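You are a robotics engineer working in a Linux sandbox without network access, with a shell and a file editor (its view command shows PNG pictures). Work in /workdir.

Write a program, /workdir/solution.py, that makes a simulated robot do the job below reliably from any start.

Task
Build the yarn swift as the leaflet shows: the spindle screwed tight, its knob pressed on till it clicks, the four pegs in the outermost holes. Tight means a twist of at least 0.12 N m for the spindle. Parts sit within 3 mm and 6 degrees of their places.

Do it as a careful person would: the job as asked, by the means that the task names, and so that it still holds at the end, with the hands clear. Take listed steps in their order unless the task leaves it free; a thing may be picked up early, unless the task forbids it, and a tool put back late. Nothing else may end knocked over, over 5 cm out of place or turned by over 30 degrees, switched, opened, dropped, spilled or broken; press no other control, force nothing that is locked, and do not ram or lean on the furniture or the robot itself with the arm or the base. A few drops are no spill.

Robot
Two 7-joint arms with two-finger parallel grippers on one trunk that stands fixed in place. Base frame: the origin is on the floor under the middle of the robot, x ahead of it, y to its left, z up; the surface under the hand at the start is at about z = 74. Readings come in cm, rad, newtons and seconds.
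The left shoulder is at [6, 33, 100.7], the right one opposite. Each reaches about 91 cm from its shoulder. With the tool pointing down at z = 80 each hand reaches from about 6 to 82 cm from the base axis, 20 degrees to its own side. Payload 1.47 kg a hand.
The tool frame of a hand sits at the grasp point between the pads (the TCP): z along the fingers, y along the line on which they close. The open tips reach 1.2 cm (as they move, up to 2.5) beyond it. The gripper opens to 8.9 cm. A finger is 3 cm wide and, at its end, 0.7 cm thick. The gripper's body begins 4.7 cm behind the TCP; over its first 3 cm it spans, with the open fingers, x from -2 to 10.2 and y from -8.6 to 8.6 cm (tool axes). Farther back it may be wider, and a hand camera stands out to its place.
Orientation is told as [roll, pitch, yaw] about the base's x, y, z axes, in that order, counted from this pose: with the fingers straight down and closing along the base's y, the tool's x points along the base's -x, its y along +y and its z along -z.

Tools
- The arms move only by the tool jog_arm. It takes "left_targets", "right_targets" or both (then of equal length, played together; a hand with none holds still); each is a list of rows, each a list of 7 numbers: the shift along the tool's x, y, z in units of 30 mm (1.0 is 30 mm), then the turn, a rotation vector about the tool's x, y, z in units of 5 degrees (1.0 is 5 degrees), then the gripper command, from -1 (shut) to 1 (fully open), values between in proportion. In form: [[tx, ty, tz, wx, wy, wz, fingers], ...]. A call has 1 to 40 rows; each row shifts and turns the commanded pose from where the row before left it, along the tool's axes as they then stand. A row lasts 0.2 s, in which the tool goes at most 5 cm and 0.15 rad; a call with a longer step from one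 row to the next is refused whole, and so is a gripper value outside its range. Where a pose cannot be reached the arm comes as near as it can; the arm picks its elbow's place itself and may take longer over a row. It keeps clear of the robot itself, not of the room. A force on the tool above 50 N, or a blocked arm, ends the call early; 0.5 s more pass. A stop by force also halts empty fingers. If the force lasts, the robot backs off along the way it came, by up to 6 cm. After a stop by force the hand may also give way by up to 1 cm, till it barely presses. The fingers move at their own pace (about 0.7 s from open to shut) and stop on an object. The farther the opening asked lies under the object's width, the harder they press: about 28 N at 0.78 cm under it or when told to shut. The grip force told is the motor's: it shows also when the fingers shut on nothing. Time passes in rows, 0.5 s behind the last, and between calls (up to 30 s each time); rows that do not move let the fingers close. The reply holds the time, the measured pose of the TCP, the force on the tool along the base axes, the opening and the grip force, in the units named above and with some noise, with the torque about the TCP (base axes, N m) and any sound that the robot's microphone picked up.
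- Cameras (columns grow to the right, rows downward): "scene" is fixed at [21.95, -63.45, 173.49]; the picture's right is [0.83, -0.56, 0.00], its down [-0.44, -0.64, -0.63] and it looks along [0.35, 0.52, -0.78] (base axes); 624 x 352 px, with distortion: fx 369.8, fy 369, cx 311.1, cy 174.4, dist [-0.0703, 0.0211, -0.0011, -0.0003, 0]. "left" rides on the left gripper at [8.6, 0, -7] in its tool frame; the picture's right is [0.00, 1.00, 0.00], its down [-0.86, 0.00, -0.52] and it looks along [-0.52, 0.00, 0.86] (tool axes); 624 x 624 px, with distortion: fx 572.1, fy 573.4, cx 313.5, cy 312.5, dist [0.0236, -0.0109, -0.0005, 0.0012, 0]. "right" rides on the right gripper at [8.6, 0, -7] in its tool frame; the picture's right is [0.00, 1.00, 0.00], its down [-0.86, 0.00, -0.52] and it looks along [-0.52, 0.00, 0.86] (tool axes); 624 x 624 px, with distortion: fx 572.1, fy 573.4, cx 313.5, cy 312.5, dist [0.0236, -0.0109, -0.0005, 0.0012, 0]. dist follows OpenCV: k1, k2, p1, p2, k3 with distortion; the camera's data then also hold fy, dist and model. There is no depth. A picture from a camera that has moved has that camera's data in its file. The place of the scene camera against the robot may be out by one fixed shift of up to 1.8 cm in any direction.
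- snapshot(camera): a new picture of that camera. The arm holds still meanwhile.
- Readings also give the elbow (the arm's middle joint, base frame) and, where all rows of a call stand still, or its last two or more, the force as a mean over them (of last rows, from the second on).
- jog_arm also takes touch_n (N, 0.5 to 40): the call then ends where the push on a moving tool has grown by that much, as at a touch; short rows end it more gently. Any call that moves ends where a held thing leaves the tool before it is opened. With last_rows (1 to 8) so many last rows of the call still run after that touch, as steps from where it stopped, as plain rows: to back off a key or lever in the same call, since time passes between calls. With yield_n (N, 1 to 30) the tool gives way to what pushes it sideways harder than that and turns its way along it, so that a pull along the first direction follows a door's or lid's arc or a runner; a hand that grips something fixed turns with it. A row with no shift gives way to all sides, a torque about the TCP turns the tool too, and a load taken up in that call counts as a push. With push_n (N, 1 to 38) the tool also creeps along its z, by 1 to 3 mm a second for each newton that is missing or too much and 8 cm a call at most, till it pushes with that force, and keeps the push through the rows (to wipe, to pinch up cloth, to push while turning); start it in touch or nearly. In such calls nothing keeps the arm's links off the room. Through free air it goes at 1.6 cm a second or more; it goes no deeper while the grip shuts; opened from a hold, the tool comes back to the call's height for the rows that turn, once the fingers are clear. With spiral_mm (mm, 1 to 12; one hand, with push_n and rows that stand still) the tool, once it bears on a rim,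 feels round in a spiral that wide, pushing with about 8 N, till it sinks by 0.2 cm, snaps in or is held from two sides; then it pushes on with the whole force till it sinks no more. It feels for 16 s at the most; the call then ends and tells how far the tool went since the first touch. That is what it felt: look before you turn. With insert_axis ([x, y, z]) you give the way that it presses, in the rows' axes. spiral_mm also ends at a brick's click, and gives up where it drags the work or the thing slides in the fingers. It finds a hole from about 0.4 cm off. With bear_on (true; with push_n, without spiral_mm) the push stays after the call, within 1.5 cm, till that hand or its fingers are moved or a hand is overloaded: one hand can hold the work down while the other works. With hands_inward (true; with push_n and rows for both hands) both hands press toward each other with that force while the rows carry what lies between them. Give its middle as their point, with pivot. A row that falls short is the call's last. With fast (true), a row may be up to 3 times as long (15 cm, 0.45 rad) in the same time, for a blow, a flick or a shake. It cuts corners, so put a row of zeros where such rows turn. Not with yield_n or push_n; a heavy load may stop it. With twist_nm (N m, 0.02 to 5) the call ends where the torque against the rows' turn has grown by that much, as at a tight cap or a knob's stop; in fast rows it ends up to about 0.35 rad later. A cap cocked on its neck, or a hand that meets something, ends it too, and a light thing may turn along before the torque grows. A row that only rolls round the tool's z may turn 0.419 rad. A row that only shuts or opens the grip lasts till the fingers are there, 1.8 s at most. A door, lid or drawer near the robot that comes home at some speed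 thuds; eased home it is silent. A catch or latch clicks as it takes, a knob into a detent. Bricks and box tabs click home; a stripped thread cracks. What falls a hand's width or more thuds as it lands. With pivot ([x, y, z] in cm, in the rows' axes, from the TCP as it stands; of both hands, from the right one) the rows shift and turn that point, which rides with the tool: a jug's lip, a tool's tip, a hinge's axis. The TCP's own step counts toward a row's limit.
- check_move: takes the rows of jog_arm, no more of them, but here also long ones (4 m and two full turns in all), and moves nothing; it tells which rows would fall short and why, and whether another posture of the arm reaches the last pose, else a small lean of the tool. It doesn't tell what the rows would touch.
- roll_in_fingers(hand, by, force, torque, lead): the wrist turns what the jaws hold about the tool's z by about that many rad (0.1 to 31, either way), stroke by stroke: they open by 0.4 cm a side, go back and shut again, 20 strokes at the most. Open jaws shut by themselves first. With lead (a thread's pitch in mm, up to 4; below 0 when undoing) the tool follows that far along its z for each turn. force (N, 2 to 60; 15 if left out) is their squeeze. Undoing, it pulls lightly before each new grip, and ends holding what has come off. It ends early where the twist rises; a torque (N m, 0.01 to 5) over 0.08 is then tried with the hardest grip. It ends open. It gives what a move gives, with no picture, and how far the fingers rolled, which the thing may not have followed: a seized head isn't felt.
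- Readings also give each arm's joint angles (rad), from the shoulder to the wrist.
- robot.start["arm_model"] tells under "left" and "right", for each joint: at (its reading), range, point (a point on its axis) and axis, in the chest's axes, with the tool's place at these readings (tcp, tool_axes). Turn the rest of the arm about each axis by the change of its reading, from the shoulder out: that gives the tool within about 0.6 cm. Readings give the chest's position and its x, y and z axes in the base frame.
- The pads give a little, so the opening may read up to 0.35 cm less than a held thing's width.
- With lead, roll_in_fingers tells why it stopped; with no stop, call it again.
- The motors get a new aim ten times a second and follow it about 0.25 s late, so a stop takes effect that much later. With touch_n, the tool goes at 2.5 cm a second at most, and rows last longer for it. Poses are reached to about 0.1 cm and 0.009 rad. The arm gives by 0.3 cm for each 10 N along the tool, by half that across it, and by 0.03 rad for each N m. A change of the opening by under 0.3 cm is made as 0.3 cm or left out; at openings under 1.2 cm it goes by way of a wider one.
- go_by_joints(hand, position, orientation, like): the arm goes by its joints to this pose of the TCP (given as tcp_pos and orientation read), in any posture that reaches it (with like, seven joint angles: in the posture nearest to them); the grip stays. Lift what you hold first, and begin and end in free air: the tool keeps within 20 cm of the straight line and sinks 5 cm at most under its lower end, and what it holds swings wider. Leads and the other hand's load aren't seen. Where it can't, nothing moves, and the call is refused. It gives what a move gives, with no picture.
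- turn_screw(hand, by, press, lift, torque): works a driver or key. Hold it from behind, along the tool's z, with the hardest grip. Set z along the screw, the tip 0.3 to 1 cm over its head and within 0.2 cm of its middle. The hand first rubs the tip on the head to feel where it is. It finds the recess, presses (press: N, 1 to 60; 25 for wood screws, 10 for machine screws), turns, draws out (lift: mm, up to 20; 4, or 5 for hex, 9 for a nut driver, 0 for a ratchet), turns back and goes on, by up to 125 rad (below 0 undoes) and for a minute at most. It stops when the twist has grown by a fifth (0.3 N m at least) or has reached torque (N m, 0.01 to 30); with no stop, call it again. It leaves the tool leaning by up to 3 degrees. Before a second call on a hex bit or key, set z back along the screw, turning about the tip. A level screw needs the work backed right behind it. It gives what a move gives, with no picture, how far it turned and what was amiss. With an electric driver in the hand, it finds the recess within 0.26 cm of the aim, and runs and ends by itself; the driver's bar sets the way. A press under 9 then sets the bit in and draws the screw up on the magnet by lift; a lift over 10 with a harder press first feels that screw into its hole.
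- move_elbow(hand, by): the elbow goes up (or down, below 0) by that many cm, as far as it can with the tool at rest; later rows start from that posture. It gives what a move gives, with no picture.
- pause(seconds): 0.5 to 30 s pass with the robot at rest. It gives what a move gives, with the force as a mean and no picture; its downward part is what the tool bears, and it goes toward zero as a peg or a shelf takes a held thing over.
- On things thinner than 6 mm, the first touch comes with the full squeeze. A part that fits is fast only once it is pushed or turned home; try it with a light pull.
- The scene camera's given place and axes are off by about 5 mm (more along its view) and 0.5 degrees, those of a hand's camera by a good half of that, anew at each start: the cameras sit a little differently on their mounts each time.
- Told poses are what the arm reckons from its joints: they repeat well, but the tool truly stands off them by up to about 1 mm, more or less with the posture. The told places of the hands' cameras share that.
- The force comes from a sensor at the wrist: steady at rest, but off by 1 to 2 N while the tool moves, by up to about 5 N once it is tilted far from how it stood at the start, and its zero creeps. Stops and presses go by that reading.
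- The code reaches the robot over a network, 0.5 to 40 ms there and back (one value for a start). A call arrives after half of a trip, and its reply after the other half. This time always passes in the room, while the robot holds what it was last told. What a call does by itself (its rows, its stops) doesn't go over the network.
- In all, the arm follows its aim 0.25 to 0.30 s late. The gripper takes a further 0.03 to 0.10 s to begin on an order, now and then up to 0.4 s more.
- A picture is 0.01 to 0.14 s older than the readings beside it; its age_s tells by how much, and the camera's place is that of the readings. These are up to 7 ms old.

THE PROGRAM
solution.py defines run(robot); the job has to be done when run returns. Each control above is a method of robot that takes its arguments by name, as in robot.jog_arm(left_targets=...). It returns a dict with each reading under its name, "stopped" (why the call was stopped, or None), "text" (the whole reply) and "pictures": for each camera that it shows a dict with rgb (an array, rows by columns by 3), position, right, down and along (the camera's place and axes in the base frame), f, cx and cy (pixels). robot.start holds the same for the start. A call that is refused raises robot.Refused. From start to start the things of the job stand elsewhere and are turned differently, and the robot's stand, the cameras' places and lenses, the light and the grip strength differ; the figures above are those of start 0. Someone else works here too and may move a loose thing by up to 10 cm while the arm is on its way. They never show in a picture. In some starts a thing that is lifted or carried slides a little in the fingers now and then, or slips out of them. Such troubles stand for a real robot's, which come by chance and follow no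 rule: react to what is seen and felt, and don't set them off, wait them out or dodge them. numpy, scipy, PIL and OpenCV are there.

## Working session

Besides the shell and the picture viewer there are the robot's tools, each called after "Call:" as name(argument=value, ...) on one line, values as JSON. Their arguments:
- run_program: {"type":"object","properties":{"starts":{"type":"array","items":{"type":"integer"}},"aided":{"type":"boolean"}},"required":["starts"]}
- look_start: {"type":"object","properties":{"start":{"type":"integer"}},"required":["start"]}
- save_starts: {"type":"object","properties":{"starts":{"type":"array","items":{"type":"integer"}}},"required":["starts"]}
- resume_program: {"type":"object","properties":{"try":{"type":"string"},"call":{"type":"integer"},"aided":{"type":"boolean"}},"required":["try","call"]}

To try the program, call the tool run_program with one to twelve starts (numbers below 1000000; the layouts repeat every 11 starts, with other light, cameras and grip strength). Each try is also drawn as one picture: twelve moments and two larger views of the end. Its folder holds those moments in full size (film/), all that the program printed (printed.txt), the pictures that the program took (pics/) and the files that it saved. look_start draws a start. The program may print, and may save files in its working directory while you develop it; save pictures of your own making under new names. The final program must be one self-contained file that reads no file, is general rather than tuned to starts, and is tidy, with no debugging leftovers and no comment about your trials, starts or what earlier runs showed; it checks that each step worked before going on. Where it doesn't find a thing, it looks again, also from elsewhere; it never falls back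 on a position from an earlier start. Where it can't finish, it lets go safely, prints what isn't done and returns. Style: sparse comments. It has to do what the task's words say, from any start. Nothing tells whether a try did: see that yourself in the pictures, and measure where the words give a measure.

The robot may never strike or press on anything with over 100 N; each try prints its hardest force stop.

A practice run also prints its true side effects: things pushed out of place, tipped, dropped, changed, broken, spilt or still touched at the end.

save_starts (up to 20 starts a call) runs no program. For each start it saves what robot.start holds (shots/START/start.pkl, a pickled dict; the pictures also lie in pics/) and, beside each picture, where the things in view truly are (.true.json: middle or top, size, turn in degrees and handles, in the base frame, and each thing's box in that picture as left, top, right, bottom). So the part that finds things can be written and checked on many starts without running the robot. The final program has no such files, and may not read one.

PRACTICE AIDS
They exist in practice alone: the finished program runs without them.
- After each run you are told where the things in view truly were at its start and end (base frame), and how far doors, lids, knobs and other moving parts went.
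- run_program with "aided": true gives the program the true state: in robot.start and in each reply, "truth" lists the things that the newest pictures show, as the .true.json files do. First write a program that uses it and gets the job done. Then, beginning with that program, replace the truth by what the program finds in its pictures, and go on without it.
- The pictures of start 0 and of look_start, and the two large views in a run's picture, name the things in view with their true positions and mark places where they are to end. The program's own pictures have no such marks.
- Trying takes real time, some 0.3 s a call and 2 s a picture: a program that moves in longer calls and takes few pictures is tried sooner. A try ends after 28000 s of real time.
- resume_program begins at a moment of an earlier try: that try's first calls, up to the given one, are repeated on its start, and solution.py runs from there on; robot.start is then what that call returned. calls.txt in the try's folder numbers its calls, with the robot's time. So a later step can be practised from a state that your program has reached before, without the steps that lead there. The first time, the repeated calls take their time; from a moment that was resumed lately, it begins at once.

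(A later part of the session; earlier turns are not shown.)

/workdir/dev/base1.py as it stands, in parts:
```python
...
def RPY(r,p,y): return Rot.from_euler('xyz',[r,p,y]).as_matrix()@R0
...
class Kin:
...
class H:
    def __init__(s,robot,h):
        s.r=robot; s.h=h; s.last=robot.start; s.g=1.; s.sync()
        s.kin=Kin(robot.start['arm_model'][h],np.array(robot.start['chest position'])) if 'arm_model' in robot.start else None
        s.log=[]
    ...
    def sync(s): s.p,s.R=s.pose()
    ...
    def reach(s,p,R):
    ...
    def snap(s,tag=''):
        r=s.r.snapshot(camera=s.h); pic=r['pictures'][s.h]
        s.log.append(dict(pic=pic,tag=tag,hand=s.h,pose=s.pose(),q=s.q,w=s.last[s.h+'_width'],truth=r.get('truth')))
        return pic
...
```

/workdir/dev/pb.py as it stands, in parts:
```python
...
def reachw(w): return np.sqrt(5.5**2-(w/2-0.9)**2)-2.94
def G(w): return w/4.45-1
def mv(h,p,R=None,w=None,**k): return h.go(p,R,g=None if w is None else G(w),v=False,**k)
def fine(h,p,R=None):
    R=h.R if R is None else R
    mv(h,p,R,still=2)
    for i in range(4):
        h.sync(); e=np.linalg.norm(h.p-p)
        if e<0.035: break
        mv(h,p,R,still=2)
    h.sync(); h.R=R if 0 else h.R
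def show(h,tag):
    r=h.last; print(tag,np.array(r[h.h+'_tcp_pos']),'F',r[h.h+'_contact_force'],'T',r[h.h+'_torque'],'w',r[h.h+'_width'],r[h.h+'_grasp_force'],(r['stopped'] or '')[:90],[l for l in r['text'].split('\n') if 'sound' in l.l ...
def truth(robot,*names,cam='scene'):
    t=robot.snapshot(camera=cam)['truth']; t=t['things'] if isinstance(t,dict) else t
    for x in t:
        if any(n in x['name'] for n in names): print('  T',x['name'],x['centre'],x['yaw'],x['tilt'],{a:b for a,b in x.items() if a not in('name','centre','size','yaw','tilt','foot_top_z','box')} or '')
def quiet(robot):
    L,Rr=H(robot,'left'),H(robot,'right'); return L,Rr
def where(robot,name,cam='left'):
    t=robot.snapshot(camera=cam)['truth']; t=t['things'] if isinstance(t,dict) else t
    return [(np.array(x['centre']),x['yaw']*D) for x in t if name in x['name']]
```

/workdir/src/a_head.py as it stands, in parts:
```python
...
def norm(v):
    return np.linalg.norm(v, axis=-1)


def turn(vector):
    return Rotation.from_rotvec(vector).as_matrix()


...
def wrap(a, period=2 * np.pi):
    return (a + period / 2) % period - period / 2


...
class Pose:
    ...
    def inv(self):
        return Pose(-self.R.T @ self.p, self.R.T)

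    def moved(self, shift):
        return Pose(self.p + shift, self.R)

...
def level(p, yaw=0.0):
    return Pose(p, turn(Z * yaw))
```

Call:
run_program(starts=[1], aided=true)

```text
start 1: the program ran to its end; ended at 161 s after 73 calls; force stops 0; side effects: none; picture: runs/010_start1/film.png
truly, at the start (base frame, cm): cross foot middle [62.5, 25.0, 76.1], turned -90.0 degrees; glide washer middle [75.1, -9.1, 75.3], turned -67.0 degrees; blue swift arm middle [52.5, 19.5, 75.8], turned -90.0 degrees; white swift arm middle [52.5, -25.5, 75.8], turned -90.0 degrees; hub disc middle [69.8, -34.3, 75.3], turned -147.0 degrees; skein peg middle [70.6, -21.2, 79.7], turned 99.0 degrees; skein peg middle [64.0, -25.3, 76.1], turned -1.0 degrees; skein peg middle [68.0, -26.3, 79.7], turned -89.0 degrees; skein peg middle [68.9, -42.8, 79.7], turned -48.0 degrees; crank pin middle [70.7, 33.8, 78.0], turned -105.0 degrees; crank grip middle [67.2, 28.8, 76.7], turned 107.0 degrees; spindle middle [71.4, 6.6, 76.1], turned -176.0 degrees; spindle knob middle [81.1, -36.8, 76.1], turned -1.0 degrees; swift foot middle [65.0, -3.0, 76.1], turned -90.0 degrees; swift work board middle [65.0, -3.0, 75.4], turned -90.0 degrees
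truly, at the end (base frame, cm): cross foot middle [65.0, -2.9, 76.1], turned 176.0 degrees; glide washer middle [75.1, -9.1, 75.3], turned -67.0 degrees; blue swift arm middle [52.5, 19.5, 75.8], turned -90.0 degrees; white swift arm middle [52.5, -25.5, 75.8], turned -90.0 degrees; hub disc middle [69.8, -34.3, 75.3], turned -147.0 degrees; skein peg middle [70.6, -21.2, 79.7], turned 99.0 degrees; skein peg middle [64.0, -25.3, 76.1], turned -1.0 degrees; skein peg middle [68.0, -26.3, 79.7], turned -89.0 degrees; skein peg middle [68.9, -42.8, 79.7], turned -48.0 degrees; crank pin middle [70.7, 33.8, 78.0], turned -105.0 degrees; crank grip middle [67.2, 28.8, 76.7], turned 107.0 degrees; spindle middle [65.0, -2.9, 79.5], turned 104.0 degrees; spindle knob middle [81.1, -36.8, 76.1], turned -1.0 degrees; swift foot middle [65.0, -2.9, 76.1], turned -95.0 degrees; swift work board middle [65.0, -3.0, 75.4], turned -90.0 degrees; swift leaflet middle [93.4, 4.5, 87.3], turned -91.0 degrees
T [0.11, -0.01, 0.09] w 3.6 24.0  []
lift [62.54 20.5  83.97] F [0.2, 0.2, -1.1] T [-0.07, 0.03, 0.0] w 3.6 23.7  []
  T cross foot [62.5, 25.0, 82.2] -90.0 0 
  T cross foot [65.1, -2.9, 78.9] -180.0 0 
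down [60.57 -2.99 77.9 ] F [0.4, 0.4, -0.1] T [-0.1, -0.12, -0.03] w 3.6 23.9 stopped in row 11 (left hand): the force on the tool changed by as much as was asked; the  []
  T cross foot [65.1, -2.9, 76.1] -180.0 0 
  T swift foot [65.0, -3.0, 76.1] -90.0 0 
tool z [ 0.46  0.62 -0.64] x [0.38 0.52 0.77]
at [69.5   3.94 78.11] F [1.6, 0.7, 1.3] T [0.02, 0.04, 0.0] w 3.19 0.1 stopped in row 5 (left hand): the force on the tool changed by as much as was asked; the c []
grip [69.22  3.93 77.74] F [-0.4, 0.5, 5.8] T [0.1, 0.03, 0.04] w 1.36 24.4  []
  T spindle [71.3, 6.7, 76.1] 180.0 103 
  T spindle knob [81.1, -36.8, 76.1] -1.0 0 
  T spindle [71.4, 6.8, 89.7] 179.0 102 
  T spindle knob [81.1, -36.8, 76.1] -1.0 0 
phi 52.56863033986194 [0. 0. 1.]
  T spindle [64.9, -2.8, 81.5] 106.0 2 
  T spindle knob [81.1, -36.8, 76.1] -1.0 0 
in [64.94 -0.64 82.89] F [0.7, 0.2, 0.2] T [-0.1, -0.05, 0.02] w 1.36 23.7 stopped in row 12 (left hand): the force on the tool changed by as much as was asked; the  []
[64.85 -0.64 84.15]
  T spindle [64.9, -2.8, 79.9] 107.0 0 
  T spindle knob [81.1, -36.8, 76.1] -1.0 0 
  T spindle [64.9, -2.8, 79.9] 107.0 0 
  T spindle knob [81.1, -36.8, 76.1] -1.0 0 
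  T cross foot [64.9, -2.8, 76.1] -178.0 0 
  T spindle [64.9, -2.8, 79.9] 107.0 0 
  T spindle knob [81.1, -36.8, 76.1] -1.0 0 
  T swift foot [64.9, -2.8, 76.1] -88.0 0 
roll [64.93 -2.91 82.85] F [0.2, 0.3, 0.4] T [-0.04, 0.03, -0.01] w 2.16 0.1  []
['clock: 104.2', 'fingers rolled: 6.301', 'strokes: 3']
  T cross foot [64.9, -2.9, 76.1] 180.0 0 
  T spindle [64.9, -2.9, 79.7] 105.0 0 
  T spindle knob [81.1, -36.8, 76.1] -1.0 0 
  T swift foot [64.9, -2.9, 76.1] -90.0 0 
roll [64.91 -2.86 82.7 ] F [0.1, 0.2, 0.5] T [-0.02, 0.01, -0.01] w 2.16 0.0  []
['clock: 131.9', 'fingers rolled: 6.301', 'strokes: 3']
  T cross foot [64.9, -2.8, 76.1] 179.0 0 
  T spindle [64.9, -2.8, 79.6] 104.0 0 
  T spindle knob [81.1, -36.8, 76.1] -1.0 0 
  T swift foot [64.9, -2.8, 76.1] -92.0 0 
roll [64.94 -2.92 82.53] F [0.0, 0.3, 0.6] T [-0.05, 0.01, -0.02] w 2.16 0.3  []
['clock: 161.4', 'fingers rolled: 6.301', 'strokes: 3']
  T cross foot [65.0, -2.9, 76.1] 176.0 0 
  T spindle [65.0, -2.9, 79.5] 104.0 0 
  T spindle knob [81.1, -36.8, 76.1] -1.0 0 
  T swift foot [65.0, -2.9, 76.1] -95.0 0
```

```bash
cd /workdir && head -16 runs/009_start1/calls.txt | cut -c1-220; head -16 runs/010_start1/calls.txt | cut -c1-220; head -5 runs/010_start1/printed.txt; ls runs/009_start1/film
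```

```text
1 3.4 s jog_arm
2 6.7 s jog_arm
3 10.1 s jog_arm
4 11.4 s jog_arm
5 12.5 s jog_arm
6 13.7 s jog_arm
7 15.4 s jog_arm
8 16.4 s jog_arm
9 17.6 s jog_arm
10 18.7 s jog_arm
11 25.2 s jog_arm
12 26.6 s jog_arm
13 26.6 s snapshot
14 30.0 s jog_arm
15 31.3 s jog_arm
16 32.5 s jog_arm
1 3.4 s jog_arm
2 6.7 s jog_arm
3 10.7 s jog_arm
4 10.7 s snapshot
5 12.0 s jog_arm
6 13.2 s jog_arm
7 14.7 s jog_arm
8 15.9 s jog_arm
9 18.0 s jog_arm
10 19.1 s jog_arm
11 19.1 s snapshot
12 22.5 s jog_arm
13 24.6 s jog_arm
14 26.5 s jog_arm
15 27.6 s jog_arm
16 28.8 s jog_arm
[62.5 25.  76.1] -90.0
grip [62.51 20.49 77.92] F [-0.6, 0.3, 0.6] T [0.11, -0.01, 0.09] w 3.6 24.0  []
lift [62.54 20.5  83.97] F [0.2, 0.2, -1.1] T [-0.07, 0.03, 0.0] w 3.6 23.7  []
  T cross foot [62.5, 25.0, 82.2] -90.0 0 
  T cross foot [65.1, -2.9, 78.9] -180.0 0 
00_0s.png
01_7s.png
02_18s.png
03_25s.png
04_27s.png
05_32s.png
06_40s.png
07_46s.png
08_52s.png
09_59s.png
10_70s.png
11_74s.png
```

View /workdir/runs/009_start1/film.png

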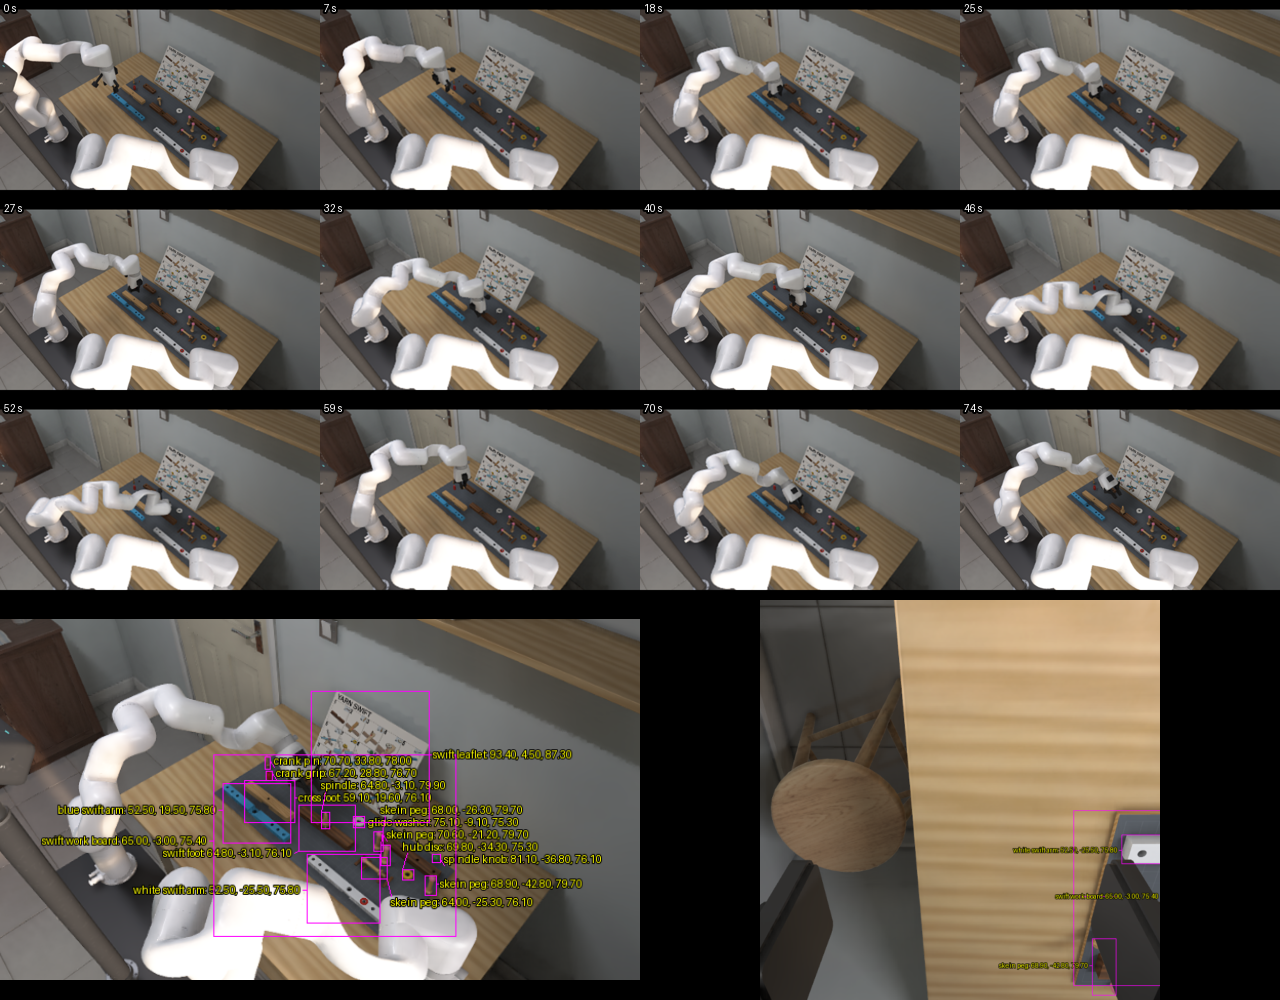

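```bash
cd /workdir && tail -3 runs/010_start1/calls.txt && cat >> dev/pb.py <<'E'
def extra(r): return [l[:200] for l in r['text'].split('\n') if not l.startswith(('left_','right_','chest'))]
E
cat > dev/p3.py <<'E'
def run(robot):
    L,Rr=quiet(robot); print(L.q)
    for k in range(6):
        mv(L,[64.95,-2.9,82.6],RPY(0,0,280*D),w=2.6,rot=0.3 if 0 else 0.14) if k==0 else None
        if k:
            L.last=robot.jog_arm(left_targets=[[0,0,0,0,0,-4.6,G(2.6)]]*10); L.sync()
            fine(L,np.array([64.95,-2.9,L.p[2]]),RPY(0,0,280*D))
        mv(L,L.p,w=0,still=2)
        L.last=robot.jog_arm(left_targets=[[0,0,0,0,0,0,-1]]*3+[[0,0,0,0,0,1.5,-1]]*32,push_n=8,twist_nm=0.2); L.sync()
        show(L,'turn'); print(np.round(np.array(L.last['left_orientation'])/D),extra(L.last)); truth(robot,'spindle','foot',cam='left')
        stop=L.last['stopped']
        if stop:
            L.last=robot.pause(seconds=1); show(L,'after')
            for j in range(3):
                L.last=robot.jog_arm(left_targets=[[0,0,0,0,0,0.2,-1]]*4,push_n=10); L.sync(); show(L,'more'); print(np.round(np.array(L.last['left_orientation'])/D,1),extra(L.last))
            truth(robot,'spindle','foot',cam='left')
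        mv(L,L.p,w=2.6,still=2)
        if stop: break
E
cat dev/base1.py dev/pb.py dev/p3.py > solution.py
```

```text
71 161.4 s roll_in_fingers
72 161.4 s snapshot
73 161.4 s snapshot
```

Call:
resume_program(try="010_start1", call=73, aided=true)

```text
start 1: the program ran to its end; ended at 256 s after 44 calls; force stops 0; side effects: none; picture: runs/011_start1/film.png
truly, at the start (base frame, cm): cross foot middle [62.5, 25.0, 76.1], turned -90.0 degrees; glide washer middle [75.1, -9.1, 75.3], turned -67.0 degrees; blue swift arm middle [52.5, 19.5, 75.8], turned -90.0 degrees; white swift arm middle [52.5, -25.5, 75.8], turned -90.0 degrees; hub disc middle [69.8, -34.3, 75.3], turned -147.0 degrees; skein peg middle [70.6, -21.2, 79.7], turned 99.0 degrees; skein peg middle [64.0, -25.3, 76.1], turned -1.0 degrees; skein peg middle [68.0, -26.3, 79.7], turned -89.0 degrees; skein peg middle [68.9, -42.8, 79.7], turned -48.0 degrees; crank pin middle [70.7, 33.8, 78.0], turned -105.0 degrees; crank grip middle [67.2, 28.8, 76.7], turned 107.0 degrees; spindle middle [71.4, 6.6, 76.1], turned -176.0 degrees; spindle knob middle [81.1, -36.8, 76.1], turned -1.0 degrees; swift foot middle [65.0, -3.0, 76.1], turned -90.0 degrees; swift work board middle [65.0, -3.0, 75.4], turned -90.0 degrees
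truly, at the end (base frame, cm): cross foot middle [65.0, -2.9, 76.1], turned 175.0 degrees; glide washer middle [75.1, -9.1, 75.3], turned -67.0 degrees; blue swift arm middle [52.5, 19.5, 75.8], turned -90.0 degrees; white swift arm middle [52.5, -25.5, 75.8], turned -90.0 degrees; hub disc middle [69.8, -34.3, 75.3], turned -147.0 degrees; skein peg middle [70.6, -21.2, 79.7], turned 99.0 degrees; skein peg middle [64.0, -25.3, 76.1], turned -1.0 degrees; skein peg middle [68.0, -26.3, 79.7], turned -89.0 degrees; skein peg middle [68.9, -42.8, 79.7], turned -48.0 degrees; crank pin middle [70.7, 33.8, 78.0], turned -105.0 degrees; crank grip middle [67.2, 28.8, 76.7], turned 107.0 degrees; spindle middle [64.9, -2.9, 79.3], turned -56.0 degrees; spindle knob middle [81.1, -36.8, 76.1], turned -1.0 degrees; swift foot middle [64.9, -2.9, 76.1], turned -95.0 degrees; swift work board middle [65.0, -3.0, 75.4], turned -90.0 degrees; swift leaflet middle [93.4, 4.5, 87.3], turned -91.0 degrees
[ 0.29  1.    0.5   1.02 -0.45  1.21 -2.46]
turn [64.96 -2.91 82.65] F [-2.7, 2.7, 7.9] T [0.03, 0.05, -0.03] w 1.4 24.1  []
[  0.  -0. -51.] ['clock: 166.1', 'left hand out of reach, approached as far as the arm can: row 4 (row 4: joint 7 at its end (1 is at the shoulder); short by 0.0 cm and 0.14 rad)', "left joints allow a turn about the tool's z of: [0.0, -6.109]"]
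  T cross foot [65.0, -3.0, 76.1] 176.0 0 
  T spindle [65.0, -3.0, 79.5] 104.0 0 
  T spindle knob [81.1, -36.8, 76.1] -1.0 0 
  T swift foot [65.0, -3.0, 76.1] -94.0 0 
turn [64.91 -3.08 82.  ] F [-2.1, 0.1, 8.8] T [-0.06, 0.19, 0.0] w 1.4 24.3  []
[-0.  0. 40.] ['clock: 188.2', "left joints allow a turn about the tool's z of: [1.571, -4.712]"]
  T cross foot [65.0, -3.0, 76.1] 176.0 0 
  T spindle [65.0, -3.0, 79.4] -135.0 0 
  T spindle knob [81.1, -36.8, 76.1] -1.0 0 
  T swift foot [65.0, -3.0, 76.1] -94.0 0 
turn [64.91 -3.04 81.35] F [-1.0, 0.3, 7.2] T [0.02, 0.06, 0.0] w 1.4 23.9  []
[-0.  0. 40.] ['clock: 202.8', "left joints allow a turn about the tool's z of: [1.571, -4.712]"]
  T cross foot [65.0, -3.0, 76.1] 176.0 0 
  T spindle [65.0, -3.0, 79.3] -14.0 0 
  T spindle knob [81.1, -36.8, 76.1] -1.0 0 
  T swift foot [65.0, -3.0, 76.1] -94.0 0 
turn [64.81 -2.98 81.15] F [-4.4, -0.5, 9.7] T [0.09, 0.04, 0.0] w 1.36 23.1  []
[ 0.  0. 40.] ['clock: 217.5', "left joints allow a turn about the tool's z of: [1.571, -4.887]"]
  T cross foot [65.0, -2.9, 76.1] 175.0 0 
  T spindle [64.9, -2.9, 79.3] -34.0 0 
  T spindle knob [81.1, -36.8, 76.1] -1.0 0 
  T swift foot [64.9, -2.9, 76.1] -95.0 0 
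turn [64.96 -2.85 81.14] F [1.0, 1.4, 6.5] T [0.02, 0.06, 0.01] w 1.4 23.4  []
[-0. -0. 40.] ['clock: 234.6', "left joints allow a turn about the tool's z of: [1.571, -4.887]"]
  T cross foot [65.0, -2.9, 76.1] 175.0 0 
  T spindle [64.9, -2.9, 79.3] -43.0 0 
  T spindle knob [81.1, -36.8, 76.1] -1.0 0 
  T swift foot [64.9, -2.9, 76.1] -95.0 0 
turn [64.96 -2.9  81.15] F [1.5, 1.0, 8.6] T [-0.07, 0.01, -0.01] w 1.4 23.8  []
[ 0. -0. 40.] ['clock: 254.0', "left joints allow a turn about the tool's z of: [1.571, -5.061]"]
  T cross foot [65.0, -2.9, 76.1] 175.0 0 
  T spindle [64.9, -2.9, 79.3] -56.0 0 
  T spindle knob [81.1, -36.8, 76.1] -1.0 0 
  T swift foot [64.9, -2.9, 76.1] -95.0 0
```

```bash
cd /workdir && tail -3 runs/011_start1/calls.txt && cat > dev/p3.py <<'E'
def run(robot):
    L,Rr=quiet(robot)
    def tw(t,push):
        k=dict(push_n=push) if push else {}
        y0=L.last['left_orientation'][2]
        L.last=robot.jog_arm(left_targets=[[0,0,0,0,0,0,-1]]*3+[[0,0,0,0,0,0.4,-1]]*12,twist_nm=t,**k); L.sync()
        show(L,f'tw {t} {push}'); print(round((L.last['left_orientation'][2]-y0)/D,1),extra(L.last)[1:-1]); truth(robot,'spindle ' if 0 else 'spindle','swift foot',cam='left')
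    L.last=robot.jog_arm(left_targets=[[0,0,0,0,0,-4.6,G(2.6)]]*10); L.sync()
    fine(L,np.array([64.95,-2.9,81.6]),RPY(0,0,270*D)); mv(L,L.p,w=0,still=2)
    tw(0.05,6); tw(0.1,6)
    mv(L,L.p,w=4.4,still=2); fine(L,np.array([64.95,-2.9,80.15]),RPY(0,0,270*D)); L.snap('collar'); mv(L,L.p,w=0,still=2)
    for t in (0.05,0.1,0.15,0.2,0.25): tw(t,6)
    pickle.dump(L.log,open('log.pkl','wb'))
E
sed -i "s/if any(n in x\['name'\] for n in names)/if any(n in x['name'] for n in names) and not ('knob' in x['name'] and 'knob' not in names)/" dev/pb.py
cat dev/base1.py dev/pb.py dev/p3.py > solution.py
```

```text
115 254.0 s jog_arm
116 254.0 s snapshot
117 255.8 s jog_arm
```

Call:
resume_program(try="011_start1", call=117, aided=true)

```text
start 1: the program ran to its end; ended at 301 s after 27 calls; force stops 0; side effects: swi spindle is still touched; picture: runs/012_start1/film.png
truly, at the start (base frame, cm): cross foot middle [62.5, 25.0, 76.1], turned -90.0 degrees; glide washer middle [75.1, -9.1, 75.3], turned -67.0 degrees; blue swift arm middle [52.5, 19.5, 75.8], turned -90.0 degrees; white swift arm middle [52.5, -25.5, 75.8], turned -90.0 degrees; hub disc middle [69.8, -34.3, 75.3], turned -147.0 degrees; skein peg middle [70.6, -21.2, 79.7], turned 99.0 degrees; skein peg middle [64.0, -25.3, 76.1], turned -1.0 degrees; skein peg middle [68.0, -26.3, 79.7], turned -89.0 degrees; skein peg middle [68.9, -42.8, 79.7], turned -48.0 degrees; crank pin middle [70.7, 33.8, 78.0], turned -105.0 degrees; crank grip middle [67.2, 28.8, 76.7], turned 107.0 degrees; spindle middle [71.4, 6.6, 76.1], turned -176.0 degrees; spindle knob middle [81.1, -36.8, 76.1], turned -1.0 degrees; swift foot middle [65.0, -3.0, 76.1], turned -90.0 degrees; swift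 work board middle [65.0, -3.0, 75.4], turned -90.0 degrees
truly, at the end (base frame, cm): cross foot middle [65.0, -2.9, 76.1], turned 176.0 degrees; glide washer middle [75.1, -9.1, 75.3], turned -67.0 degrees; blue swift arm middle [52.5, 19.5, 75.8], turned -90.0 degrees; white swift arm middle [52.5, -25.5, 75.8], turned -90.0 degrees; hub disc middle [69.8, -34.3, 75.3], turned -147.0 degrees; skein peg middle [70.6, -21.2, 79.7], turned 99.0 degrees; skein peg middle [64.0, -25.3, 76.1], turned -1.0 degrees; skein peg middle [68.0, -26.3, 79.7], turned -89.0 degrees; skein peg middle [68.9, -42.8, 79.7], turned -48.0 degrees; crank pin middle [70.7, 33.8, 78.0], turned -105.0 degrees; crank grip middle [67.2, 28.8, 76.7], turned 107.0 degrees; spindle middle [65.0, -2.9, 79.3], turned -2.0 degrees; spindle knob middle [81.1, -36.8, 76.1], turned -1.0 degrees; swift foot middle [65.0, -2.9, 76.1], turned -95.0 degrees; swift work board middle [65.0, -3.0, 75.4], turned -90.0 degrees; swift leaflet middle [93.4, 4.5, 87.3], turned -91.0 degrees
tw 0.05 6 [64.95 -2.94 81.55] F [-3.4, 1.8, 6.7] T [0.04, 0.1, 0.0] w 1.36 23.7  []
-23.9 []
  T spindle [65.0, -2.9, 79.4] 142.0 0 
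  T swift foot [65.0, -2.9, 76.1] -95.0 0 
tw 0.1 6 [64.96 -2.95 81.54] F [-3.3, 2.1, 6.8] T [0.02, 0.13, 0.01] w 1.36 23.8  []
-24.2 []
  T spindle [65.0, -2.9, 79.4] 118.0 0 
  T swift foot [65.0, -2.9, 76.1] -95.0 0 
tw 0.05 6 [64.95 -2.94 80.21] F [-2.9, 2.4, 6.3] T [0.0, 0.04, 0.01] w 3.0 23.5  []
-24.0 []
  T spindle [64.9, -2.9, 79.4] 94.0 0 
  T swift foot [64.9, -2.9, 76.1] -95.0 0 
tw 0.1 6 [64.96 -2.95 80.2 ] F [-2.6, 2.1, 6.4] T [0.06, 0.07, 0.01] w 3.0 24.1  []
-23.9 []
  T spindle [65.0, -2.9, 79.3] 70.0 0 
  T swift foot [65.0, -2.9, 76.1] -95.0 0 
tw 0.15 6 [64.96 -2.95 80.19] F [-2.5, 2.3, 6.4] T [0.03, 0.1, 0.0] w 3.0 23.6  []
-24.1 []
  T spindle [65.0, -2.9, 79.3] 46.0 0 
  T swift foot [65.0, -2.9, 76.1] -95.0 0 
tw 0.2 6 [64.96 -2.95 80.18] F [-0.2, 0.2, 5.9] T [0.08, 0.05, 0.01] w 3.0 24.1  []
336.2 []
  T spindle [65.0, -2.9, 79.3] 22.0 0 
  T swift foot [65.0, -2.9, 76.1] -95.0 0 
tw 0.25 6 [64.95 -2.95 80.16] F [-1.7, 1.2, 7.0] T [0.0, 0.03, 0.01] w 3.0 24.3  []
-24.1 []
  T spindle [65.0, -2.9, 79.3] -2.0 0 
  T swift foot [65.0, -2.9, 76.1] -95.0 0
```

```bash
cd /workdir && tail -1 runs/012_start1/calls.txt && cat > dev/p3.py <<'E'
def run(robot):
    L,Rr=quiet(robot)
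    def tw(t,push,n,a):
        k=dict(push_n=push) if push else {}
        y0=L.last['left_orientation'][2]
        L.last=robot.jog_arm(left_targets=[[0,0,0,0,0,0,-1]]*2+[[0,0,0,0,0,a,-1]]*n,twist_nm=t,**k); L.sync()
        show(L,f'tw {t} {push}'); print(round((L.last['left_orientation'][2]-y0)/D,1),extra(L.last)[1:-1]); truth(robot,'spindle','swift foot',cam='left')
        return L.last['stopped']
    for k in range(4):
        mv(L,L.p,w=4.4,still=1); mv(L,[64.95,-2.9,80.4],RPY(0,0,(180 if k else 200)*D)); fine(L,np.array([64.95,-2.9,80.3]),RPY(0,0,280*D)); mv(L,L.p,w=0,still=1)
        if tw(0.08,6,36,1.4): break
    for t in (0.1,0.15,0.2): tw(t,8,20,0.2)
    L.last=robot.pause(seconds=1); show(L,'rest')
    mv(L,L.p,w=4.4,still=1); L.sync(); mv(L,L.p+Z*10,still=3); L.snap('end')
E
cat dev/base1.py dev/pb.py dev/p3.py > solution.py
```

```text
144 300.8 s snapshot
```

Call:
resume_program(try="012_start1", call=144, aided=true)

```text
start 1: the program ran to its end; ended at 354 s after 29 calls; force stops 0; side effects: none; picture: runs/013_start1/film.png
truly, at the start (base frame, cm): cross foot middle [62.5, 25.0, 76.1], turned -90.0 degrees; glide washer middle [75.1, -9.1, 75.3], turned -67.0 degrees; blue swift arm middle [52.5, 19.5, 75.8], turned -90.0 degrees; white swift arm middle [52.5, -25.5, 75.8], turned -90.0 degrees; hub disc middle [69.8, -34.3, 75.3], turned -147.0 degrees; skein peg middle [70.6, -21.2, 79.7], turned 99.0 degrees; skein peg middle [64.0, -25.3, 76.1], turned -1.0 degrees; skein peg middle [68.0, -26.3, 79.7], turned -89.0 degrees; skein peg middle [68.9, -42.8, 79.7], turned -48.0 degrees; crank pin middle [70.7, 33.8, 78.0], turned -105.0 degrees; crank grip middle [67.2, 28.8, 76.7], turned 107.0 degrees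; spindle middle [71.4, 6.6, 76.1], turned -176.0 degrees; spindle knob middle [81.1, -36.8, 76.1], turned -1.0 degrees; swift foot middle [65.0, -3.0, 76.1], turned -90.0 degrees; swift work board middle [65.0, -3.0, 75.4], turned -90.0 degrees
truly, at the end (base frame, cm): cross foot middle [64.9, -2.9, 76.1], turned 176.0 degrees; glide washer middle [75.1, -9.1, 75.3], turned -67.0 degrees; blue swift arm middle [52.5, 19.5, 75.8], turned -90.0 degrees; white swift arm middle [52.5, -25.5, 75.8], turned -90.0 degrees; hub disc middle [69.8, -34.3, 75.3], turned -147.0 degrees; skein peg middle [70.6, -21.2, 79.7], turned 99.0 degrees; skein peg middle [64.0, -25.3, 76.1], turned -1.0 degrees; skein peg middle [68.0, -26.3, 79.7], turned -89.0 degrees; skein peg middle [68.9, -42.8, 79.7], turned -48.0 degrees; crank pin middle [70.7, 33.8, 78.0], turned -105.0 degrees; crank grip middle [67.2, 28.8, 76.7], turned 107.0 degrees; spindle middle [64.9, -2.9, 79.2], turned 80.0 degrees; spindle knob middle [81.1, -36.8, 76.1], turned -1.0 degrees; swift foot middle [64.9, -2.9, 76.1], turned -94.0 degrees; swift work board middle [65.0, -3.0, 75.4], turned -90.0 degrees; swift leaflet middle [93.4, 4.5, 87.3], turned -91.0 degrees
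tw 0.08 6 [64.93 -2.97 80.19] F [-2.2, 0.3, 5.5] T [-0.02, -0.03, 0.0] w 2.92 23.9  []
107.9 []
  T spindle [65.0, -2.9, 79.3] 105.0 0 
  T swift foot [65.0, -2.9, 76.1] -95.0 0 
tw 0.08 6 [64.97 -2.95 80.32] F [0.0, 0.3, 0.8] T [-0.06, -0.2, 0.01] w 2.95 23.7 stopped in row 6 (left hand): the torque grew by the amount asked; the commanded pose is n []
-18.7 ["left joints allow a turn about the tool's z of: [5.411, -1.222]"]
  T spindle [65.0, -3.0, 79.2] 88.0 0 
  T swift foot [65.0, -3.0, 76.1] -94.0 0 
tw 0.1 8 [64.97 -2.95 80.32] F [-2.0, 1.2, 2.6] T [-0.01, -0.03, -0.07] w 2.95 23.6 stopped in row 8 (left hand): the torque grew by the amount asked; the commanded pose is n []
-4.8 ["left joints allow a turn about the tool's z of: [5.236, -1.396]"]
  T spindle [65.0, -3.0, 79.2] 83.0 0 
  T swift foot [65.0, -3.0, 76.1] -94.0 0 
tw 0.15 8 [64.94 -2.95 80.31] F [-2.2, 0.7, 1.6] T [-0.01, -0.22, 0.0] w 2.95 24.1 stopped in row 5 (left hand): the torque grew by the amount asked; the commanded pose is n []
-1.1 ["left joints allow a turn about the tool's z of: [5.236, -1.396]"]
  T spindle [65.0, -2.9, 79.2] 82.0 0 
  T swift foot [65.0, -2.9, 76.1] -94.0 0 
tw 0.2 8 [64.93 -2.95 80.31] F [0.2, 0.0, 0.7] T [0.0, 0.15, 0.0] w 2.95 24.2 stopped in row 5 (left hand): the torque grew by the amount asked; the commanded pose is n []
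-2.1 ["left joints allow a turn about the tool's z of: [5.236, -1.396]"]
  T spindle [64.9, -2.9, 79.2] 80.0 0 
  T swift foot [64.9, -2.9, 76.1] -94.0 0 
rest [64.93 -2.95 80.31] F [-1.0, 0.7, 1.5] T [0.03, 0.31, -0.08] w 2.95 24.5  []
```

```bash
cd /workdir && tail -1 runs/013_start1/calls.txt
cat > dev/p3.py <<'E'
def run(robot):
    L,Rr=quiet(robot)
    fine(L,np.array([64.95,-2.9,80.3]),RPY(0,0,260*D)); mv(L,L.p,w=0,still=1); y0=L.last['left_orientation'][2]
    L.last=robot.jog_arm(left_targets=[[0,0,0,0,0,0,-1]]*5,push_n=12,bear_on=True)
    for k in range(22):
        L.last=robot.jog_arm(left_targets=[[0,0,0,0,0,0.1,-1]]*(2 if k<12 else 6)+[[0,0,0,0,0,0,-1]]*3,push_n=12,bear_on=True); r=L.last
        t=where(robot,'spindle')[0][1]/D; f=where(robot,'swift foot')[0][1]/D
        print(round((r['left_orientation'][2]-y0)/D,1),r['left_torque'][2],r['left_contact_force'][2],r['left_tcp_pos'][2],round(t),round(f),extra(r)[1:-1])
    L.last=robot.jog_arm(left_targets=[[0,0,0,0,0,0.3,-1]]*12,push_n=12,twist_nm=0.02); print(L.last['stopped'])
E
cat dev/base1.py dev/pb.py dev/p3.py > solution.py
```

```text
173 353.5 s snapshot
```

Call:
resume_program(try="013_start1", call=173, aided=true)

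```text
start 1: the program ran to its end; ended at 407 s after 74 calls; force stops 0; side effects: swi foot is still touched; swi spindle is still touched; picture: runs/014_start1/film.png
truly, at the start (base frame, cm): cross foot middle [62.5, 25.0, 76.1], turned -90.0 degrees; glide washer middle [75.1, -9.1, 75.3], turned -67.0 degrees; blue swift arm middle [52.5, 19.5, 75.8], turned -90.0 degrees; white swift arm middle [52.5, -25.5, 75.8], turned -90.0 degrees; hub disc middle [69.8, -34.3, 75.3], turned -147.0 degrees; skein peg middle [70.6, -21.2, 79.7], turned 99.0 degrees; skein peg middle [64.0, -25.3, 76.1], turned -1.0 degrees; skein peg middle [68.0, -26.3, 79.7], turned -89.0 degrees; skein peg middle [68.9, -42.8, 79.7], turned -48.0 degrees; crank pin middle [70.7, 33.8, 78.0], turned -105.0 degrees; crank grip middle [67.2, 28.8, 76.7], turned 107.0 degrees; spindle middle [71.4, 6.6, 76.1], turned -176.0 degrees; spindle knob middle [81.1, -36.8, 76.1], turned -1.0 degrees; swift foot middle [65.0, -3.0, 76.1], turned -90.0 degrees; swift work board middle [65.0, -3.0, 75.4], turned -90.0 degrees
truly, at the end (base frame, cm): cross foot middle [65.1, -2.9, 76.1], turned 176.0 degrees; glide washer middle [75.2, -9.1, 75.3], turned -67.0 degrees; blue swift arm middle [52.5, 19.5, 75.8], turned -90.0 degrees; white swift arm middle [52.6, -25.5, 75.8], turned -90.0 degrees; hub disc middle [69.9, -34.3, 75.3], turned -147.0 degrees; skein peg middle [70.7, -21.2, 79.7], turned 99.0 degrees; skein peg middle [64.0, -25.3, 76.1], turned -1.0 degrees; skein peg middle [68.1, -26.3, 79.7], turned -89.0 degrees; skein peg middle [69.0, -42.8, 79.7], turned -48.0 degrees; crank pin middle [70.7, 33.8, 78.0], turned -105.0 degrees; crank grip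 middle [67.2, 28.8, 76.7], turned 107.0 degrees; spindle middle [65.1, -3.0, 79.2], turned 69.0 degrees; spindle knob middle [81.2, -36.8, 76.1], turned -1.0 degrees; swift foot middle [65.1, -3.0, 76.1], turned -94.0 degrees; swift work board middle [65.0, -3.0, 75.4], turned -90.0 degrees; swift leaflet middle [93.4, 4.5, 87.3], turned -91.0 degrees
-0.8 0.09 13.5 80.35 80 -94 []
-1.6 0.09 12.4 80.35 79 -94 []
-2.6 0.22 11.4 80.34 78 -94 []
-3.5 0.16 12.0 80.34 78 -94 []
-4.6 0.12 11.9 80.32 78 -94 []
-5.5 0.08 11.5 80.31 77 -94 []
-6.7 0.1 13.2 80.29 77 -94 []
-7.6 0.09 11.6 80.28 77 -94 []
-8.8 0.08 12.0 80.26 77 -94 []
-9.6 0.11 13.0 80.25 77 -94 []
-10.8 0.09 11.8 80.24 76 -94 []
-11.7 0.1 11.9 80.22 76 -94 []
-15.0 0.07 11.6 80.18 76 -94 []
-17.5 0.08 12.5 80.15 76 -95 []
-20.8 0.14 11.4 80.1 75 -95 []
-23.3 0.2 12.1 80.06 74 -95 []
-26.7 0.22 12.2 80.02 72 -95 []
-29.3 0.26 12.6 80.01 71 -95 []
-32.4 0.2 11.9 79.97 70 -95 []
-35.6 0.19 12.9 79.93 69 -95 []
-38.2 0.25 10.9 79.91 69 -95 []
-41.3 0.32 11.1 79.9 68 -95 []
stopped in row 2 (left hand): the torque grew by the amount asked; the commanded pose is now the measured one
```

```bash
cd /workdir
cat > dev/p4.py <<'E'
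HUB=np.array([64.93,-2.92,0])
def T(h): return Pose(*h.pose())
def to(h,P,w=None,**k): return mv(h,P.p,P.R,w=w,**k)
def over(h,P,w=None):
    mv(h,[*h.p[:2],max(h.p[2],96)]); 
    if not h.reach([*(P.p[:2]-P.R[:2,2]*3),96],P.R): print('unreach')
    to(h,P.moved(Z*4-P.R[:,2]*1),w=w,still=2)
def pick(robot,h,name,i,half,R,w0,w,up,fx=0,off=0,near=None):
    def pose():
        c=where(robot,name,'scene' if first else h.h); c=min(c,key=lambda e:np.linalg.norm(e[0][:2]-near)); return level(c[0]-Z*half,c[1])
    def tool(P):
        Rr=R if not off else turn(Z*wrap(P.yaw-np.arctan2(R[1,0],R[0,0]),np.pi))@R
        return Pose(P.p+P.R[:,0]*off+Z*up-Rr@[fx,0,reachw(w)],Rr)
    P=level([*near,74.9],i*D); over(h,tool(P).moved(Z*(6 if half>3 else 2)),w0); first=False; P=pose(); G_=tool(P)
    fine(h,G_.p+Z*3,G_.R); to(h,G_,step=0.5,touch_n=5); fine(h,G_.p,G_.R); mv(h,h.p,w=0,still=1); show(h,'pick '+name)
    hold=T(h).inv()@P; mv(h,h.p+Z*3,step=1); return hold
def put(robot,h,name,hold,goal,travel,w0,touch=3):
    G_=goal@hold.inv(); over(h,G_.moved(Z*travel)); fine(h,G_.p+Z*(travel+0.3),G_.R); h.snap('over '+name); truth(robot,name,cam=h.h) if name!='peg' else 0
    mv(h,h.p-Z*(travel+0.6),step=0.3,touch_n=touch); show(h,'put '+name); print('   short by',h.pose()[0]-G_.p)
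    mv(h,h.p,w=w0,still=1); mv(h,h.p+Z*(travel+3),still=3); h.snap('after '+name); truth(robot,name,'swift foot',cam=h.h) if name!='peg' else 0
def away(h): mv(h,[*h.p[:2],98]); h.reach([38,40 if h.h=='left' else -40,102],RPY(0,0,180*D))
def run(robot):
    L,Rr=quiet(robot)
    for h in (L,Rr):
        h.kin=Kin(MODEL[h.h],np.array([0,0,100.71])); h.go=(lambda g:lambda *a,**k:g(*a,**{**k,'v':False}))(h.go)
    away(L); Rr.reach([40,-45,108],RPY(0,0,-90*D)); Rr.reach([40,-45,108],RPY(0,0,-180*D))
    R=RPY(0,15*D,-170*D)
    hold=pick(robot,Rr,'washer',0,0.4,R,5.6,4.0,0.15,fx=-1.0,near=[75.1,-9.1]); P=T(Rr)@hold
    put(robot,Rr,'washer',hold,level(HUB+Z*78.6,P.yaw),4.4,5.6); away(Rr)
    hold=pick(robot,L,'blue',-90,0.9,RPY(0,0,270*D),5,3,0.3,off=-3.6,near=[52.5,19.5])
    put(robot,L,'blue',hold,level(HUB+Z*79.4,-45*D),3.6,5); away(L)
    hold=pick(robot,Rr,'white',-90,0.9,RPY(0,0,-90*D),5,3,0.3,off=3.6,near=[52.5,-25.5]); print(where(robot,'blue','right'))
    put(robot,Rr,'white',hold,level(HUB+Z*79.4,-135*D),3.6,5); truth(robot,'blue',cam='right')
    hold=pick(robot,Rr,'disc',0,0.4,RPY(0,0,-90*D),5,3.4,0.15,near=[69.8,-34.3]); P=T(Rr)@hold
    put(robot,Rr,'disc',hold,level(HUB+Z*81.2,P.yaw-80*D),1.8,5)
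    hold=pick(robot,Rr,'knob',0,1.15,RPY(0,20*D,-180*D),4.4,2.8,0.3,fx=-0.7,near=[81.1,-36.8]); P=T(Rr)@hold
    put(robot,Rr,'knob',hold,level(HUB+Z*82.0,P.yaw),1.0,4.4,touch=4)
    pickle.dump(L.log+Rr.log,open('log.pkl','wb'))
E
python3 - <<'E'
import pickle
s=pickle.load(open('/workdir/shots/1/start.pkl','rb'))
open('/workdir/dev/model1.py','w').write('MODEL='+repr(s['arm_model'])+'\n')
E
cat src/a_head.py dev/base1.py dev/pb.py dev/model1.py dev/p4.py > solution.py
```

```text
(no output)
```

Call:
resume_program(try="013_start1", call=173, aided=true)

```text
start 1: the program ran to its end; ended at 556 s after 174 calls; force stops 1, the hardest at 50 N; side effects: none; picture: runs/015_start1/film.png
truly, at the start (base frame, cm): cross foot middle [62.5, 25.0, 76.1], turned -90.0 degrees; glide washer middle [75.1, -9.1, 75.3], turned -67.0 degrees; blue swift arm middle [52.5, 19.5, 75.8], turned -90.0 degrees; white swift arm middle [52.5, -25.5, 75.8], turned -90.0 degrees; hub disc middle [69.8, -34.3, 75.3], turned -147.0 degrees; skein peg middle [70.6, -21.2, 79.7], turned 99.0 degrees; skein peg middle [64.0, -25.3, 76.1], turned -1.0 degrees; skein peg middle [68.0, -26.3, 79.7], turned -89.0 degrees; skein peg middle [68.9, -42.8, 79.7], turned -48.0 degrees; crank pin middle [70.7, 33.8, 78.0], turned -105.0 degrees; crank grip middle [67.2, 28.8, 76.7], turned 107.0 degrees; spindle middle [71.4, 6.6, 76.1], turned -176.0 degrees; spindle knob middle [81.1, -36.8, 76.1], turned -1.0 degrees; swift foot middle [65.0, -3.0, 76.1], turned -90.0 degrees; swift work board middle [65.0, -3.0, 75.4], turned -90.0 degrees
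truly, at the end (base frame, cm): cross foot middle [64.9, -2.9, 76.1], turned 175.0 degrees; glide washer middle [75.0, -9.1, 75.3], turned -67.0 degrees; blue swift arm middle [64.9, -3.0, 79.4], turned -46.0 degrees; white swift arm middle [64.9, -3.0, 79.4], turned -136.0 degrees; hub disc middle [69.8, -34.3, 75.3], turned -147.0 degrees; skein peg middle [70.6, -21.2, 79.7], turned 99.0 degrees; skein peg middle [64.0, -25.3, 76.1], turned -1.0 degrees; skein peg middle [68.0, -26.3, 79.7], turned -89.0 degrees; skein peg middle [68.9, -42.8, 79.7], turned -48.0 degrees; spindle middle [64.9, -2.9, 79.2], turned 79.0 degrees; swift foot middle [64.9, -2.9, 76.1], turned -95.0 degrees; swift work board middle [65.0, -3.0, 75.4], turned -90.0 degrees; swift leaflet middle [93.4, 4.5, 87.3], turned -91.0 degrees
joints right [ 40. -45. 108.] err [ 0.   -0.01 -0.04] rot [ 0.23 -0.11  0.02] None
pick washer [ 75.55 -10.22  78.06] F [-1.6, -5.4, 22.1] T [-0.11, 0.24, 0.03] w 0.0 18.2  []
  T glide washer [75.0, -9.1, 75.3] -67.0 0 
put washer [65.37 -3.98 85.38] F [-0.3, -0.4, 0.4] T [0.08, 0.01, 0.01] w 0.0 17.3 stopped in row 6 (right hand): the force on the tool changed by as much as was asked; the  []
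   short by [-0.02  0.06  3.62]
  T glide washer [75.0, -9.1, 75.3] -67.0 0 
  T swift foot [64.9, -2.9, 76.1] -95.0 0 
pick blue [52.49 23.06 77.73] F [-0.4, 0.6, 1.2] T [-0.11, -0.04, -0.04] w 3.0 23.8  []
no ik left [62.4 -0.4 96. ] 0.0031772512861304777
unreach
  T blue swift arm [64.9, -2.9, 84.2] -45.0 0 
put blue [62.39 -0.37 81.99] F [-0.4, 0.1, -0.2] T [-0.03, 0.01, -0.02] w 3.0 24.4  []
   short by [-0.02  0.04 -0.24]
  T blue swift arm [64.9, -2.9, 79.4] -45.0 0 
  T swift foot [64.9, -2.9, 76.1] -95.0 0 
pick white [ 52.52 -29.16  77.68] F [-0.8, -0.6, 0.2] T [0.04, -0.01, -0.03] w 3.0 23.9  []
[(array([64.9, -2.9, 79.4]), -0.7853981633974483)]
  T white swift arm [64.4, -2.8, 84.3] -134.0 0 
put white [62.42 -5.6  84.72] F [0.7, -0.7, -0.7] T [0.05, 0.04, -0.03] w 3.0 23.6 stopped in row 7 (right hand): the force on the tool changed by as much as was asked; the  []
   short by [ 0.06 -0.08  2.54]
  T white swift arm [64.9, -3.0, 79.4] -136.0 0 
  T swift foot [64.9, -2.9, 76.1] -95.0 0 
  T blue swift arm [64.9, -3.0, 79.4] -46.0 0 
pick disc [ 69.97 -34.34  77.77] F [0.5, -1.0, 2.9] T [0.06, -0.02, 0.01] w 2.92 0.1 stopped in row 1 (right hand): the force on the tool passed its limit at 50 N (the reading []
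  T hub disc [69.8, -34.3, 75.3] -147.0 0 
put disc [64.93 -3.06 85.13] F [-0.1, -0.5, 0.8] T [0.06, 0.0, -0.01] w 0.0 18.9 stopped in row 6 (right hand): the force on the tool changed by as much as was asked; the  []
   short by [0.01 0.03 1.06]
  T hub disc [69.8, -34.3, 75.3] -147.0 0 
  T swift foot [64.9, -2.9, 76.1] -95.0 0 
pick knob [ 80.91 -36.84  77.89] F [0.4, -0.4, 0.3] T [0.08, 0.07, 0.01] w 2.68 23.8  []
  T spindle knob [64.7, -2.4, 84.4] -3.0 0 
put knob [64.75 -2.9  86.1 ] F [0.0, -0.5, 0.4] T [0.04, 0.02, 0.0] w 2.68 24.2 stopped in row 3 (right hand): the force on the tool changed by as much as was asked; the  []
   short by [0.01 0.06 1.16]
  T spindle knob [50.6, 20.0, 76.1] -47.0 0 
  T swift foot [64.9, -2.9, 76.1] -95.0 0
```

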